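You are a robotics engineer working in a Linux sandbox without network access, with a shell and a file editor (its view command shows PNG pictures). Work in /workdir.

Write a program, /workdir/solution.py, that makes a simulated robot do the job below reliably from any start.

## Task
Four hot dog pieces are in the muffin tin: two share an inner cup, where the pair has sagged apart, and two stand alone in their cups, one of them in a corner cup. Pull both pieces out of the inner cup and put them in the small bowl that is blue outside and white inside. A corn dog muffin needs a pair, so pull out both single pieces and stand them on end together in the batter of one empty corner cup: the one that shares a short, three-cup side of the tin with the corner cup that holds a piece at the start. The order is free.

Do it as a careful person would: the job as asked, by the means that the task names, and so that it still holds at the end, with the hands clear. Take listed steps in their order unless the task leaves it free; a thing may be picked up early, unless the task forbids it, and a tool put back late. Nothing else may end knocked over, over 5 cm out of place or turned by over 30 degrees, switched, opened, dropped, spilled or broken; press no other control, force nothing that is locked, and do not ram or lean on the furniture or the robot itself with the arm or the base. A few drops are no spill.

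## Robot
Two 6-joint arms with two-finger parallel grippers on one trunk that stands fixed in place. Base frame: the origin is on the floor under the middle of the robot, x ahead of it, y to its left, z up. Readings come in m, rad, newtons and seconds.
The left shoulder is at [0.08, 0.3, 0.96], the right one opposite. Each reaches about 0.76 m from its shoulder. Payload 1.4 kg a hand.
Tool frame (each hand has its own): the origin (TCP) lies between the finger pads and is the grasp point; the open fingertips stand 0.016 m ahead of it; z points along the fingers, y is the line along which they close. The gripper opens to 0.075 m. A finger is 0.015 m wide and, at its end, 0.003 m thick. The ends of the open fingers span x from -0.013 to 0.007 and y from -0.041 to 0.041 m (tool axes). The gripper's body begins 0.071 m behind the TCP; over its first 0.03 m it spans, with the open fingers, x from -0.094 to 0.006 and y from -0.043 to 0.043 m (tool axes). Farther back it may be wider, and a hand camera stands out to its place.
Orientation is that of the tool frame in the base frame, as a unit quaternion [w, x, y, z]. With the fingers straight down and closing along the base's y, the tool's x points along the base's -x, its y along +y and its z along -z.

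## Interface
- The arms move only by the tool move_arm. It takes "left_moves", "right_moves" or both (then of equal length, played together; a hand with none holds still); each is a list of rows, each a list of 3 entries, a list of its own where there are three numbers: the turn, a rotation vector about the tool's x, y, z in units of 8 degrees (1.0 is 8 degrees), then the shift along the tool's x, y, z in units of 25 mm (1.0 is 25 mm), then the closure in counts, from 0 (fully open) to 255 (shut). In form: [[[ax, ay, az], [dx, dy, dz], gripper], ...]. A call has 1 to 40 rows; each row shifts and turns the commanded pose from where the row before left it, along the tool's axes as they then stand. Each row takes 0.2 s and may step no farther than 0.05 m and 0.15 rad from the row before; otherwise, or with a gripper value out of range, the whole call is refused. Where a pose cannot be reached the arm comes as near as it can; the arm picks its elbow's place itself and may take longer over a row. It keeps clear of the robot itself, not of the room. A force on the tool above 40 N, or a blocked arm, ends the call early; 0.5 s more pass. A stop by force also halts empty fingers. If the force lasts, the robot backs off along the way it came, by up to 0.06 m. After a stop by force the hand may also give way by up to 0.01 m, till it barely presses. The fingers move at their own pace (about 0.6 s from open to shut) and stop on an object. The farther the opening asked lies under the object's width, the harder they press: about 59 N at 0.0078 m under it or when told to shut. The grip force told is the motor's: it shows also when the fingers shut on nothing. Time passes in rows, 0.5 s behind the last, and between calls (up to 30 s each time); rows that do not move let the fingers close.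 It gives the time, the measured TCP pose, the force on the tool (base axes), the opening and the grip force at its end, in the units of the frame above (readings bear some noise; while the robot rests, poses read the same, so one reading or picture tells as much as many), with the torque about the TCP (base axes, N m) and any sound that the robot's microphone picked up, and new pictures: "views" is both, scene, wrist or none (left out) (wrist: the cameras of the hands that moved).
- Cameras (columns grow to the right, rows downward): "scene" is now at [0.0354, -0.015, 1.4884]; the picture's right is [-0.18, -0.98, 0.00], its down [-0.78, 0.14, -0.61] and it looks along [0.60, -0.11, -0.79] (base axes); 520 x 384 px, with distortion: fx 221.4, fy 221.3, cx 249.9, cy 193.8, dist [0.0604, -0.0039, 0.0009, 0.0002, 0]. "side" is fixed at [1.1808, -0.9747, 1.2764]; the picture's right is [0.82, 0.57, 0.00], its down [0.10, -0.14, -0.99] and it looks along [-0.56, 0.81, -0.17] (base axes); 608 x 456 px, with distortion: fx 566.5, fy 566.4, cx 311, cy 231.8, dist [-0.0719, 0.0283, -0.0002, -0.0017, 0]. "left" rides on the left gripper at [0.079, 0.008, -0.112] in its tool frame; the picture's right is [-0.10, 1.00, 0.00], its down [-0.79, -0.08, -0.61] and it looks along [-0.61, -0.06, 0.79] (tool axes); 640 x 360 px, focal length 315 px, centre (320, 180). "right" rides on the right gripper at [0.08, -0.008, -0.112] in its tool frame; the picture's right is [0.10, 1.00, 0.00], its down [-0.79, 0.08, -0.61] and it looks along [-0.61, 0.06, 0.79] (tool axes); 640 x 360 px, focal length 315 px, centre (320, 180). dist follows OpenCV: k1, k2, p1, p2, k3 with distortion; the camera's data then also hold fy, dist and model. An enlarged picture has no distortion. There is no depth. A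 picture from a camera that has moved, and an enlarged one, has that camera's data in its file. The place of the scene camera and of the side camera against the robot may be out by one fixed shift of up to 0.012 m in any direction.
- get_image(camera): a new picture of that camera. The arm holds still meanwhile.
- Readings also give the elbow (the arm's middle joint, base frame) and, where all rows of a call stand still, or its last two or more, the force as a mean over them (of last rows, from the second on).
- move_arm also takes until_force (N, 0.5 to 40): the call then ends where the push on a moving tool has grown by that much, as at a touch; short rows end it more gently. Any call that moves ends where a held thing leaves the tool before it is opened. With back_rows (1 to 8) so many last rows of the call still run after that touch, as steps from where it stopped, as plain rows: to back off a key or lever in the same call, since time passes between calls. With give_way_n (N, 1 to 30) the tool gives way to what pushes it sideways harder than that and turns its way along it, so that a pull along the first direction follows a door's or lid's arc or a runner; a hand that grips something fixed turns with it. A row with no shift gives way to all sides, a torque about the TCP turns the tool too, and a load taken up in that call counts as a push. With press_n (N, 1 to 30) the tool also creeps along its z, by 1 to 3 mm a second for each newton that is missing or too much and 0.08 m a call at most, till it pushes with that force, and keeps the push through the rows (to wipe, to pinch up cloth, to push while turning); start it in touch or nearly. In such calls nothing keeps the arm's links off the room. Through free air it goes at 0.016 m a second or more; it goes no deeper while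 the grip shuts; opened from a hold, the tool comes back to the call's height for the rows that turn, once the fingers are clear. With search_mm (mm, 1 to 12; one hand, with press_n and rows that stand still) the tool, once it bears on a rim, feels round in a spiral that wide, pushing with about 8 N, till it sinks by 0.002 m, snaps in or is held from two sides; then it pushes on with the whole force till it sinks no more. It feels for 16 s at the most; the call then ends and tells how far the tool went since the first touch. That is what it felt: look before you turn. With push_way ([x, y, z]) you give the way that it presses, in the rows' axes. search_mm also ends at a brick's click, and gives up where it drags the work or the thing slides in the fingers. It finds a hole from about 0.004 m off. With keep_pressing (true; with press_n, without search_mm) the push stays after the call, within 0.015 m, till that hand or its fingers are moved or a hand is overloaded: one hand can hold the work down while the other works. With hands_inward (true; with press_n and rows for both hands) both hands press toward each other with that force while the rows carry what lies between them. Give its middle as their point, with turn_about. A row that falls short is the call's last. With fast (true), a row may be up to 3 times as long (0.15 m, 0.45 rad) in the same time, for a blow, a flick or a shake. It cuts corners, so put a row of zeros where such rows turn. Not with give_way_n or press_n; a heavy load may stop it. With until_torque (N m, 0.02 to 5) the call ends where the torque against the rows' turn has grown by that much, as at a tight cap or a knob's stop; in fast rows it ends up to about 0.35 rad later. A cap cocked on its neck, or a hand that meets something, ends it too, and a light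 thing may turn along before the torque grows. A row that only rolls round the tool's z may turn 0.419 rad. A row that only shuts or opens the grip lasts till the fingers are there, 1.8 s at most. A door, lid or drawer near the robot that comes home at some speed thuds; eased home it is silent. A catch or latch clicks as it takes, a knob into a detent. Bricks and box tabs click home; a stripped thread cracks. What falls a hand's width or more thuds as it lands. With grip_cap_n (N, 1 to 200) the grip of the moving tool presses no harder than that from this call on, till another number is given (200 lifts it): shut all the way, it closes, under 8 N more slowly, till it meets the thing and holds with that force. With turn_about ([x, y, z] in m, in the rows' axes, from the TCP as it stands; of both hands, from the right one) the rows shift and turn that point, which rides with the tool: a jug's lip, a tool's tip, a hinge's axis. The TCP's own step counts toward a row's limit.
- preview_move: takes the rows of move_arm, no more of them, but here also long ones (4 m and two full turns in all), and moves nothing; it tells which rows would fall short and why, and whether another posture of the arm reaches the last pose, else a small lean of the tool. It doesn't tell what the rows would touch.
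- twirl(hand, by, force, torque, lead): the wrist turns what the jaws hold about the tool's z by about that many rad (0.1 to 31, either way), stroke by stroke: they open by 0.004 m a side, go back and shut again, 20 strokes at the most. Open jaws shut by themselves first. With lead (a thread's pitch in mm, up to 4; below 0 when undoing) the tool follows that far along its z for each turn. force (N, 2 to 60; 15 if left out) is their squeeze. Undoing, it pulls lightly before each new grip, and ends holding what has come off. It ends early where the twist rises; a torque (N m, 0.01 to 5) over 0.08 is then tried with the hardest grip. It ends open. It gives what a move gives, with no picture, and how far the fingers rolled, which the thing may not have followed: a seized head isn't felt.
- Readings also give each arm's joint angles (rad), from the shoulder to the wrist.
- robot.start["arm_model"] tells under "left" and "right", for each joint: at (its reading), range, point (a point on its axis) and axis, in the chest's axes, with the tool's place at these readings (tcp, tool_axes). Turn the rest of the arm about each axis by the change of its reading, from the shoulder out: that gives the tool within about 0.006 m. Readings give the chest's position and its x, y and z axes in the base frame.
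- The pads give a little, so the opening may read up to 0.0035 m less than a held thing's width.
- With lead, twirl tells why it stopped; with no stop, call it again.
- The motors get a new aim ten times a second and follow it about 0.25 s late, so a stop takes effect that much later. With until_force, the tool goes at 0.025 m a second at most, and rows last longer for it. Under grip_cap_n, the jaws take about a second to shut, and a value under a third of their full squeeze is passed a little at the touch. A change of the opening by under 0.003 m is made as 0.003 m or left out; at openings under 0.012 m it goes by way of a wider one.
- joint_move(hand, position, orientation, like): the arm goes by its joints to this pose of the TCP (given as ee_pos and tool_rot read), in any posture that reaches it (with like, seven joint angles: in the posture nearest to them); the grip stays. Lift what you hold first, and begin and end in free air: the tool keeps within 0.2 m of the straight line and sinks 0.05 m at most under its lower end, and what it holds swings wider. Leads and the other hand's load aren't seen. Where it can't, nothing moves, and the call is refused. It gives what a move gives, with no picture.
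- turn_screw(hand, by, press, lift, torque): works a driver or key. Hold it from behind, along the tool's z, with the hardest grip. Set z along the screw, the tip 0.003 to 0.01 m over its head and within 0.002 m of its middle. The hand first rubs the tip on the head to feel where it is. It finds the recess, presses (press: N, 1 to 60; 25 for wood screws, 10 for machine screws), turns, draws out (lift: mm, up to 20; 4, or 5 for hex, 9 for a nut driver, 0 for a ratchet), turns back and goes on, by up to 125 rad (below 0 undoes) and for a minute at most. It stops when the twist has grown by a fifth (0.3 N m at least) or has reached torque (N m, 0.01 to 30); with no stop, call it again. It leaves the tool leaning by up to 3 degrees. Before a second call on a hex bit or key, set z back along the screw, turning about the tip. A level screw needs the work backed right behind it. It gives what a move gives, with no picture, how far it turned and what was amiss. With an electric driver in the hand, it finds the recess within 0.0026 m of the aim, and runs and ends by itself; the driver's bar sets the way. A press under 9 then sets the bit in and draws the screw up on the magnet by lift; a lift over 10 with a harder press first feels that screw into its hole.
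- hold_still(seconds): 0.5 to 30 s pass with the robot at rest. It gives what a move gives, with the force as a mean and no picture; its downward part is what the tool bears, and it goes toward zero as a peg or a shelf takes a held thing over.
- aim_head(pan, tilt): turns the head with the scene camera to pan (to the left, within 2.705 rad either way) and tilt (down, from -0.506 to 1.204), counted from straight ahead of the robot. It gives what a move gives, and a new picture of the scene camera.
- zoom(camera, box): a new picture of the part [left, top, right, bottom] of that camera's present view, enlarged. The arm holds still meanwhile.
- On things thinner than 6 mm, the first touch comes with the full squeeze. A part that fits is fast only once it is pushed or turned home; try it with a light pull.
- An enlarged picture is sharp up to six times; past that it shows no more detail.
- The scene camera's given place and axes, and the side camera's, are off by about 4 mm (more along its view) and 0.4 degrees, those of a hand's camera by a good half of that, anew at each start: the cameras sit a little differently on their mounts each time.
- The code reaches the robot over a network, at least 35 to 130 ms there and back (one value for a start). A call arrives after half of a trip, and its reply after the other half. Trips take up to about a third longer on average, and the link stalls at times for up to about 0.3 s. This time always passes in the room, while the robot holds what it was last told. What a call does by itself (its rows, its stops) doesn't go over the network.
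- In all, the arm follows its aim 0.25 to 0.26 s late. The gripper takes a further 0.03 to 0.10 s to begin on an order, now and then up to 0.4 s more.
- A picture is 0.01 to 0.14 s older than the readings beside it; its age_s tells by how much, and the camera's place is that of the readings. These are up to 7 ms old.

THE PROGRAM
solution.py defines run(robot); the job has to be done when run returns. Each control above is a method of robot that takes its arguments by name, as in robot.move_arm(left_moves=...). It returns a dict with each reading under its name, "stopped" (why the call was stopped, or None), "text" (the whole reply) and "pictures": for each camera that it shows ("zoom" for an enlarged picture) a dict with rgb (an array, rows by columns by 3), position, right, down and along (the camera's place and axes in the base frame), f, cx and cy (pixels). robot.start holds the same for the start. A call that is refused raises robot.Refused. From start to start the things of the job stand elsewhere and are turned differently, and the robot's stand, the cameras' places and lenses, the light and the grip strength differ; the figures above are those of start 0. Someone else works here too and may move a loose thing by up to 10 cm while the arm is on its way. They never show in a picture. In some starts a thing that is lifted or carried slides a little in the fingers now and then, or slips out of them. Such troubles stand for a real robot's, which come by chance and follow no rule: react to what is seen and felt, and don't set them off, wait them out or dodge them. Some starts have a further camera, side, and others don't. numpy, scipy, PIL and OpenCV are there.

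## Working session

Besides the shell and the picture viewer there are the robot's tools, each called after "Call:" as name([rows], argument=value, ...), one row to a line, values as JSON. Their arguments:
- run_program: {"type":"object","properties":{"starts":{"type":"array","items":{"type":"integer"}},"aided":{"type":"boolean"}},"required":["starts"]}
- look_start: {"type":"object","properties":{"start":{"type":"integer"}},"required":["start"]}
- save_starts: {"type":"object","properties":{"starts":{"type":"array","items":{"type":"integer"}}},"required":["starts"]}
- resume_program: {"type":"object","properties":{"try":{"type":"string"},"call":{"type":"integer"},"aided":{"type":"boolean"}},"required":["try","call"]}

Start 0 reads:
t: 0.0
left_ee_pos: [0.3979, 0.2993, 0.8858]
left_tool_rot: [0.003, 0.005, 1.0, 0.003]
left_contact_force: [-0.3, 0.4, 0.5]
left_moment: [-0.01, 0.02, 0.0]
left_width: 0.0749
left_grasp_force: 0.2
left_joint angles: [0.005, 0.466, 0.0, 1.625, 1.045, 1.576, -0.005]
left_elbow: [0.1979, 0.2988, 1.196]
right_ee_pos: [0.3978, -0.3028, 0.8845]
right_tool_rot: [0.002, 0.0, 1.0, -0.003]
right_contact_force: [-0.2, -0.4, 0.1]
right_moment: [0.01, -0.02, -0.01]
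right_width: 0.0749
right_grasp_force: 0.1
right_joint angles: [-0.005, 0.468, 0.0, 1.628, 1.044, 1.576, -0.005]
right_elbow: [0.199, -0.301, 1.1959]
chest position: [-0.0002, -0.0001, 0.96]
chest axes: [[1.0, 0.0, 0.0], [0.0, 1.0, 0.0], [0.0, 0.0, 1.0]]
head pan, tilt: [-0.183, 0.915]
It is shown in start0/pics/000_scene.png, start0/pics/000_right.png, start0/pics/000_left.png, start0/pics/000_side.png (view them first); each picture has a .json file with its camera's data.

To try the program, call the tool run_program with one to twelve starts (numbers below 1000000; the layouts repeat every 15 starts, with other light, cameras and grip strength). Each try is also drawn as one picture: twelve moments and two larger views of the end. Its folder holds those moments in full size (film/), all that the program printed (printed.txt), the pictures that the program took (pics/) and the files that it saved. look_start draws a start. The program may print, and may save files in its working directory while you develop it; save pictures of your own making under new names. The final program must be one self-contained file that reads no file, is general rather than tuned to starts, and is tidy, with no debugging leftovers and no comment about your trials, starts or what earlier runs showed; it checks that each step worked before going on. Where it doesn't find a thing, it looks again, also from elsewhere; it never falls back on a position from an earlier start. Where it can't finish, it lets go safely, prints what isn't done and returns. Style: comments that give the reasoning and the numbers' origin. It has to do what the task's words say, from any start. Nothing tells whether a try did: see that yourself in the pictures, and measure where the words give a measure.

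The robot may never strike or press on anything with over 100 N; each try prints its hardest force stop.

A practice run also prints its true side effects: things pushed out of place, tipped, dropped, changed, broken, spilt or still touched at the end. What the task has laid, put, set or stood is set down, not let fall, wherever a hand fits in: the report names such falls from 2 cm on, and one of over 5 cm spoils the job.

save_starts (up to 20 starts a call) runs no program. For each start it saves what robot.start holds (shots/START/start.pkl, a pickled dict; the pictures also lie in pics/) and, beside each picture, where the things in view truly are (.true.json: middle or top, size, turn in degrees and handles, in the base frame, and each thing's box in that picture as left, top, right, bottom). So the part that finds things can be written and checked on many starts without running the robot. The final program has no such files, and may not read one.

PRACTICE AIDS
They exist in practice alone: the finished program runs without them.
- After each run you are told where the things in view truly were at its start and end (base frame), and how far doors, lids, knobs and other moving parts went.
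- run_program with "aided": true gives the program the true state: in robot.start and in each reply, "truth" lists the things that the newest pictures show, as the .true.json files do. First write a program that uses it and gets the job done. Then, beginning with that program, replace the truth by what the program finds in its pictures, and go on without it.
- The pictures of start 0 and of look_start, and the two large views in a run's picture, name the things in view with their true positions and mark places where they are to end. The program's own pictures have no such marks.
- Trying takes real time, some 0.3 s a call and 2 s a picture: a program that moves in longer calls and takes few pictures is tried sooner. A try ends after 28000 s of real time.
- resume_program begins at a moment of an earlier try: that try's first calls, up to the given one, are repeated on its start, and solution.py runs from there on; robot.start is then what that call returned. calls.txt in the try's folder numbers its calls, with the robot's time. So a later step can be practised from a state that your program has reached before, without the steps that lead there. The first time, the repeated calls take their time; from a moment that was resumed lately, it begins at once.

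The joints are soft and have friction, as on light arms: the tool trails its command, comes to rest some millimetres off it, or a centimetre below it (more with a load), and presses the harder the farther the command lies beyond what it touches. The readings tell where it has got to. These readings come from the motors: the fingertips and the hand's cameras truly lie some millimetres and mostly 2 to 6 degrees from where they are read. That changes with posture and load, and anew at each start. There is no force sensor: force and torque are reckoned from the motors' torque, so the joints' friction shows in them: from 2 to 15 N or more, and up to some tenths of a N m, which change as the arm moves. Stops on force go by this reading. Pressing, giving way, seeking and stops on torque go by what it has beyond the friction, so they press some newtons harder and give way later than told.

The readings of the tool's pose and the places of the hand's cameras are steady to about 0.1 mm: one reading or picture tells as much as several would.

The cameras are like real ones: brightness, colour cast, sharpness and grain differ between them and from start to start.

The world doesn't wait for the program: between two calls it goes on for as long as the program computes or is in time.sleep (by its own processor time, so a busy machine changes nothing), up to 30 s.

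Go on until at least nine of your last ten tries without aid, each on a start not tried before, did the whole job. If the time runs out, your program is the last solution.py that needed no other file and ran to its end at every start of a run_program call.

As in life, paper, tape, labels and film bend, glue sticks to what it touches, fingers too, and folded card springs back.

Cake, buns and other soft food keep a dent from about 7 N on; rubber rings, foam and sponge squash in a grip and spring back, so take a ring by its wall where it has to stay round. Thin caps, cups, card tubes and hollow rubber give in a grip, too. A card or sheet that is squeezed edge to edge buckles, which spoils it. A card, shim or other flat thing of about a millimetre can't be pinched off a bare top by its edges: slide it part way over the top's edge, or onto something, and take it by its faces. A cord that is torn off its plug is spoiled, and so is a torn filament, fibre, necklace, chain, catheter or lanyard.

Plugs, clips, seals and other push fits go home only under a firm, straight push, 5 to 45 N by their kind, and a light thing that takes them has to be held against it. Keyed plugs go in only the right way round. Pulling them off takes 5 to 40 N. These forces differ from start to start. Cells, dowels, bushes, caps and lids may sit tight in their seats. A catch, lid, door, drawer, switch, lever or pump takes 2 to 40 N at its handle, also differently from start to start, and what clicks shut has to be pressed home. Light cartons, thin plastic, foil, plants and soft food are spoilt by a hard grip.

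```bash
cd /workdir; ls -laR . | head -50; for f in start0/pics/*.json; do echo $f; cat $f; echo; done; nproc; free -g; python3 -c "import cv2, scipy, numpy; print(cv2.__version__, scipy.__version__, numpy.__version__)"; pip list 2>/dev/null
```

```text
.:
total 16
drwxr-xr-x  4 agent agent 4096 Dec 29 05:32 .
drwxr-xr-x 22 root  root  4096 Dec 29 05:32 ..
drwxr-xr-x  2 agent agent 4096 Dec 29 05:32 pics
drwxr-xr-x  3 agent agent 4096 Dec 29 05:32 start0

./pics:
total 8
drwxr-xr-x 2 agent agent 4096 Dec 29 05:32 .
drwxr-xr-x 4 agent agent 4096 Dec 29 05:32 ..

./start0:
total 12
drwxr-xr-x 3 agent agent 4096 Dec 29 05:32 .
drwxr-xr-x 4 agent agent 4096 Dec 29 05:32 ..
drwxr-xr-x 2 agent agent 4096 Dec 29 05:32 pics

./start0/pics:
total 1148
drwxr-xr-x 2 agent agent   4096 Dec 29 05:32 .
drwxr-xr-x 3 agent agent   4096 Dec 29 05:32 ..
-rw-r--r-- 1 agent agent    196 Jan  1  1970 000_left.json
-rw-r--r-- 1 agent agent 223027 Jan  1  1970 000_left.png
-rw-r--r-- 1 agent agent    200 Jan  1  1970 000_right.json
-rw-r--r-- 1 agent agent 294441 Jan  1  1970 000_right.png
-rw-r--r-- 1 agent agent    275 Jan  1  1970 000_scene.json
-rw-r--r-- 1 agent agent 283141 Jan  1  1970 000_scene.png
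-rw-r--r-- 1 agent agent    276 Jan  1  1970 000_side.json
-rw-r--r-- 1 agent agent 340708 Jan  1  1970 000_side.png
start0/pics/000_left.json
{"position": [0.3182, 0.3082, 0.997], "right": [0.1072, 0.9942, 0.0057], "down": [0.7843, -0.0881, 0.6142], "along": [0.6111, -0.0613, -0.7891], "f": 314.7, "cx": 320.0, "cy": 180.0, "age_s": 0.1}
start0/pics/000_right.json
{"position": [0.3163, -0.3107, 0.9959], "right": [-0.0975, 0.9952, -0.0057], "down": [0.7857, 0.0805, 0.6133], "along": [0.6109, 0.0552, -0.7898], "f": 314.7, "cx": 320.0, "cy": 180.0, "age_s": 0.117}
start0/pics/000_scene.json
{"position": [0.0354, -0.015, 1.4884], "right": [-0.1815, -0.9834, 0.0], "down": [-0.7794, 0.1439, -0.6098], "along": [0.5996, -0.1107, -0.7926], "f": 221.4, "cx": 249.9, "cy": 193.8, "fy": 221.3, "dist": [0.0604, -0.0039, 0.0009, 0.0002, 0], "model": "radial", "age_s": 0.1}
start0/pics/000_side.json
{"position": [1.1808, -0.9747, 1.2764], "right": [0.8217, 0.57, 0.0], "down": [0.0967, -0.1393, -0.9855], "along": [-0.5617, 0.8098, -0.1696], "f": 566.5, "cx": 311.0, "cy": 231.8, "fy": 566.4, "dist": [-0.0719, 0.0283, -0.0002, -0.0017, 0], "model": "radial", "age_s": 0.103}
2
               total        used        free      shared  buff/cache   available
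Mem:               3           0           3           0           0           3
Swap:              0           0           0
4.12.0 1.16.1 2.3.5
```

View /workdir/start0/pics/000_scene.png

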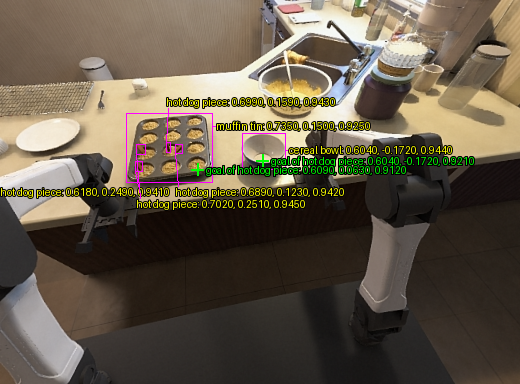

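View /workdir/start0/pics/000_right.png

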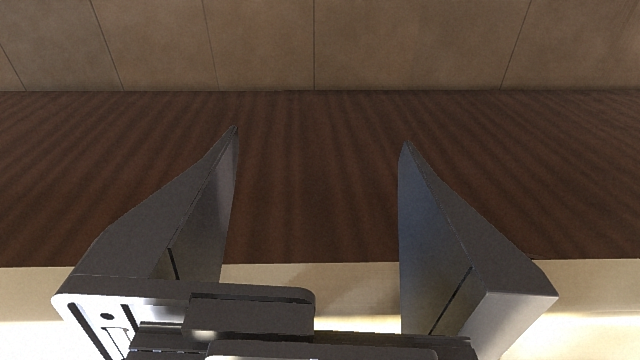

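View /workdir/start0/pics/000_left.png

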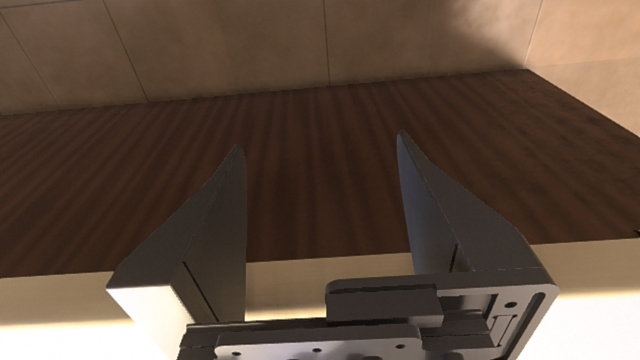

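View /workdir/start0/pics/000_side.png

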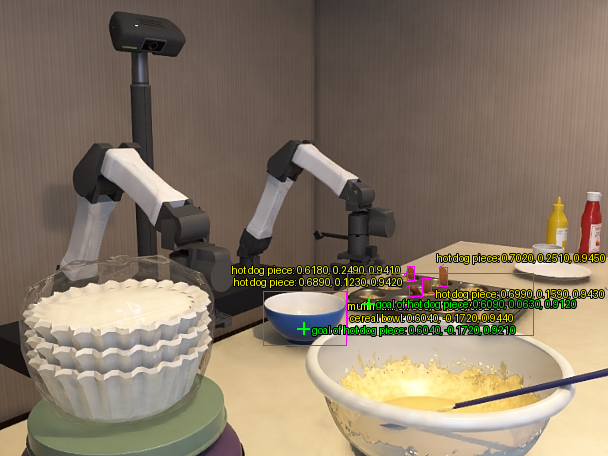

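Call:
save_starts(starts=[0,1,2,3,4,5,6,7,8,9,10,11,12,13,14,15,16,17,18,19])

```text
shots/0: start.pkl, pics/000_scene.true.json, pics/000_right.true.json, pics/000_left.true.json, pics/000_side.true.json
shots/1: start.pkl, pics/000_scene.true.json, pics/000_right.true.json, pics/000_left.true.json, pics/000_side.true.json
shots/2: start.pkl, pics/000_scene.true.json, pics/000_right.true.json, pics/000_left.true.json, pics/000_side.true.json
shots/3: start.pkl, pics/000_scene.true.json, pics/000_right.true.json, pics/000_left.true.json, pics/000_side.true.json
shots/4: start.pkl, pics/000_scene.true.json, pics/000_right.true.json, pics/000_left.true.json, pics/000_side.true.json
shots/5: start.pkl, pics/000_scene.true.json, pics/000_right.true.json, pics/000_left.true.json, pics/000_side.true.json
shots/6: start.pkl, pics/000_scene.true.json, pics/000_right.true.json, pics/000_left.true.json, pics/000_side.true.json
shots/7: start.pkl, pics/000_scene.true.json, pics/000_right.true.json, pics/000_left.true.json, pics/000_side.true.json
shots/8: start.pkl, pics/000_scene.true.json, pics/000_right.true.json, pics/000_left.true.json, pics/000_side.true.json
shots/9: start.pkl, pics/000_scene.true.json, pics/000_right.true.json, pics/000_left.true.json, pics/000_side.true.json
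shots/10: start.pkl, pics/000_scene.true.json, pics/000_right.true.json, pics/000_left.true.json, pics/000_side.true.json
shots/11: start.pkl, pics/000_scene.true.json, pics/000_right.true.json, pics/000_left.true.json, pics/000_side.true.json
shots/12: start.pkl, pics/000_scene.true.json, pics/000_right.true.json, pics/000_left.true.json, pics/000_side.true.json
shots/13: start.pkl, pics/000_scene.true.json, pics/000_right.true.json, pics/000_left.true.json, pics/000_side.true.json
shots/14: start.pkl, pics/000_scene.true.json, pics/000_right.true.json, pics/000_left.true.json, pics/000_side.true.json
shots/15: start.pkl, pics/000_scene.true.json, pics/000_right.true.json, pics/000_left.true.json, pics/000_side.true.json
shots/16: start.pkl, pics/000_scene.true.json, pics/000_right.true.json, pics/000_left.true.json, pics/000_side.true.json
shots/17: start.pkl, pics/000_scene.true.json, pics/000_right.true.json, pics/000_left.true.json, pics/000_side.true.json
shots/18: start.pkl, pics/000_scene.true.json, pics/000_right.true.json, pics/000_left.true.json, pics/000_side.true.json
shots/19: start.pkl, pics/000_scene.true.json, pics/000_right.true.json, pics/000_left.true.json, pics/000_side.true.json
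```

```bash
cd /workdir; ls shots/0 shots/0/pics; cat shots/0/pics/000_scene.true.json; echo; python3 -c "
import pickle
d=pickle.load(open('shots/0/start.pkl','rb'))
for k,v in d.items():
    if k=='pictures':
        for c,p in v.items():
            print(c,{a:(b if a!='rgb' else b.shape) for a,b in p.items()})
    else: print(k,repr(v))
"
```

```text
shots/0:
pics
start.pkl

shots/0/pics:
000_left.json
000_left.png
000_left.true.json
000_right.json
000_right.png
000_right.true.json
000_scene.json
000_scene.png
000_scene.true.json
000_side.json
000_side.png
000_side.true.json
{"time_s": 0.0, "things": [{"name": "hot dog piece", "centre": [0.699, 0.159, 0.943], "size": [0.02, 0.009, 0.058], "yaw": 8.0, "tilt": 6, "foot_top_z": [0.913, 0.973], "box": [166, 142, 170, 152]}, {"name": "cereal bowl", "centre": [0.604, -0.172, 0.944], "size": [0.15, 0.148, 0.068], "yaw": -117.0, "tilt": 0, "foot_top_z": [0.91, 0.978], "box": [242, 133, 285, 169]}, {"name": "hot dog piece", "centre": [0.689, 0.123, 0.942], "size": [0.02, 0.009, 0.049], "yaw": 174.0, "tilt": 45, "foot_top_z": [0.92, 0.963], "box": [175, 144, 182, 153]}, {"name": "hot dog piece", "centre": [0.618, 0.249, 0.941], "size": [0.02, 0.009, 0.055], "yaw": 0.0, "tilt": 5, "foot_top_z": [0.913, 0.968], "box": [135, 161, 142, 171]}, {"name": "near row first muffin cup", "top": [0.609, 0.063, 0.912], "size": [0.048, 0.048], "yaw": 0.0}, {"name": "hot dog piece", "centre": [0.702, 0.251, 0.945], "size": [0.02, 0.009, 0.063], "yaw": -14.0, "tilt": 10, "foot_top_z": [0.913, 0.978], "box": [136, 144, 145, 154]}, {"name": "muffin tin", "centre": [0.735, 0.15, 0.925], "size": [0.344, 0.275, 0.031], "yaw": 0.0, "tilt": 0, "foot_top_z": [0.91, 0.941], "handles": [[0.568, 0.15, 0.937], [0.902, 0.15, 0.937]], "box": [126, 113, 212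, 182]}]}
stopped None
text 't: 0.0\nleft_ee_pos: [0.3979, 0.2993, 0.8858]\nleft_tool_rot: [0.003, 0.005, 1.0, 0.003]\nleft_contact_force: [-0.3, 0.4, 0.5]\nleft_moment: [-0.01, 0.02, 0.0]\nleft_width: 0.0749\nleft_grasp_force: 0.2\nleft_joint angles: [0.005, 0.466, 0.0, 1.625, 1.045, 1.576, -0.005]\nleft_elbow: [0.1979, 0.2988, 1.196]\nright_ee_pos: [0.3978, -0.3028, 0.8845]\nright_tool_rot: [0.002, 0.0, 1.0, -0.003]\nright_contact_force: [-0.2, -0.4, 0.1]\nright_moment: [0.01, -0.02, -0.01]\nright_width: 0.0749\nright_grasp_force: 0.1\nright_joint angles: [-0.005, 0.468, 0.0, 1.628, 1.044, 1.576, -0.005]\nright_elbow: [0.199, -0.301, 1.1959]\nchest position: [-0.0002, -0.0001, 0.96]\nchest axes: [[1.0, 0.0, 0.0], [0.0, 1.0, 0.0], [0.0, 0.0, 1.0]]\nhead pan, tilt: [-0.183, 0.915]'
t 0.0
left_ee_pos [0.3979, 0.2993, 0.8858]
left_tool_rot [0.003, 0.005, 1.0, 0.003]
left_contact_force [-0.3, 0.4, 0.5]
left_moment [-0.01, 0.02, 0.0]
left_width 0.0749
left_grasp_force 0.2
left_joint angles [0.005, 0.466, 0.0, 1.625, 1.045, 1.576, -0.005]
left_elbow [0.1979, 0.2988, 1.196]
right_ee_pos [0.3978, -0.3028, 0.8845]
right_tool_rot [0.002, 0.0, 1.0, -0.003]
right_contact_force [-0.2, -0.4, 0.1]
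right_moment [0.01, -0.02, -0.01]
right_width 0.0749
right_grasp_force 0.1
right_joint angles [-0.005, 0.468, 0.0, 1.628, 1.044, 1.576, -0.005]
right_elbow [0.199, -0.301, 1.1959]
chest position [-0.0002, -0.0001, 0.96]
chest axes [[1.0, 0.0, 0.0], [0.0, 1.0, 0.0], [0.0, 0.0, 1.0]]
head pan, tilt [-0.183, 0.915]
scene {'position': array([ 0.0354, -0.015 ,  1.4884]), 'right': array([-0.1815, -0.9834,  0.    ]), 'down': array([-0.7794,  0.1439, -0.6098]), 'along': array([ 0.5996, -0.1107, -0.7926]), 'f': 221.4, 'cx': 249.9, 'cy': 193.8, 'fy': 221.3, 'dist': array([ 0.0604, -0.0039,  0.0009,  0.0002,  0.    ]), 'model': 'radial', 'age_s': 0.1, 'rgb': (384, 520, 3)}
right {'position': array([ 0.3163, -0.3107,  0.9959]), 'right': array([-0.0975,  0.9952, -0.0057]), 'down': array([0.7857, 0.0805, 0.6133]), 'along': array([ 0.6109,  0.0552, -0.7898]), 'f': 314.7, 'cx': 320.0, 'cy': 180.0, 'age_s': 0.117, 'rgb': (360, 640, 3)}
left {'position': array([0.3182, 0.3082, 0.997 ]), 'right': array([0.1072, 0.9942, 0.0057]), 'down': array([ 0.7843, -0.0881,  0.6142]), 'along': array([ 0.6111, -0.0613, -0.7891]), 'f': 314.7, 'cx': 320.0, 'cy': 180.0, 'age_s': 0.1, 'rgb': (360, 640, 3)}
side {'position': array([ 1.1808, -0.9747,  1.2764]), 'right': array([0.8217, 0.57  , 0.    ]), 'down': array([ 0.0967, -0.1393, -0.9855]), 'along': array([-0.5617,  0.8098, -0.1696]), 'f': 566.5, 'cx': 311.0, 'cy': 231.8, 'fy': 566.4, 'dist': array([-0.0719,  0.0283, -0.0002, -0.0017,  0.    ]), 'model': 'radial', 'age_s': 0.103, 'rgb': (456, 608, 3)}
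arm_model {'left': {'at': [0.00541, 0.46548, 0.0, 1.6256, 1.04615, 1.5769, -0.00471], 'range': [[-2.58309, 3.01942], [-1.53589, 2.05949], [0.0, 0.0], [0.03491, 3.05433], [-1.53589, 1.53589], [0.03491, 3.10669], [-2.05949, 2.05949]], 'point': [[0.06, 0.3, -0.0409], [0.08, 0.2999, 0.0], [0.08, 0.2999, 0.0], [0.1985, 0.2992, 0.2359], [0.4409, 0.2979, 0.1662], [0.4807, 0.2977, 0.0924], [0.4414, 0.2981, 0.0569]], 'axis': [[0.0, 0.0, -1.0], [0.0055, 1.0, 0.0], [0.0, 0.0, 0.0], [0.0055, 1.0, 0.0], [0.0055, 1.0, 0.0], [1.0, -0.0055, 0.0044], [-0.0045, -0.0061, 1.0]], 'slides': [False, False, False, False, False, False, False], 'tcp': [0.398, 0.2994, -0.0743], 'tool_axes': [[-0.9999, 0.0101, -0.0044], [0.0101, 0.9999, 0.0061], [0.0045, 0.0061, -1.0]]}, 'right': {'at': [-0.00489, 0.46705, 0.0, 1.62804, 1.04318, 1.57568, -0.00489], 'range': [[-2.58309, 3.01942], [-1.53589, 2.05949], [0.0, 0.0], [0.03491, 3.05433], [-1.53589, 1.53589], [0.03491, 3.10669], [-2.05949, 2.05949]], 'point': [[0.06, -0.3, -0.0409], [0.08, -0.3001, 0.0], [0.08, -0.3001, 0.0], [0.1988, -0.3007, 0.2357], [0.441, -0.3019, 0.165], [0.4807, -0.3021, 0.0912], [0.4413, -0.3021, 0.0557]], 'axis': [[0.0, 0.0, 1.0], [0.005, 1.0, 0.0], [0.0, 0.0, 0.0], [0.005, 1.0, 0.0], [0.005, 1.0, 0.0], [-1.0, 0.005, -0.0034], [0.0033, -0.0049, -1.0]], 'slides': [False, False, False, False, False, False, False], 'tcp': [0.3978, -0.3027, -0.0754], 'tool_axes': [[-1.0, 0.0001, -0.0033], [0.0001, 1.0, -0.0049], [0.0033, -0.0049, -1.0]]}}
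```

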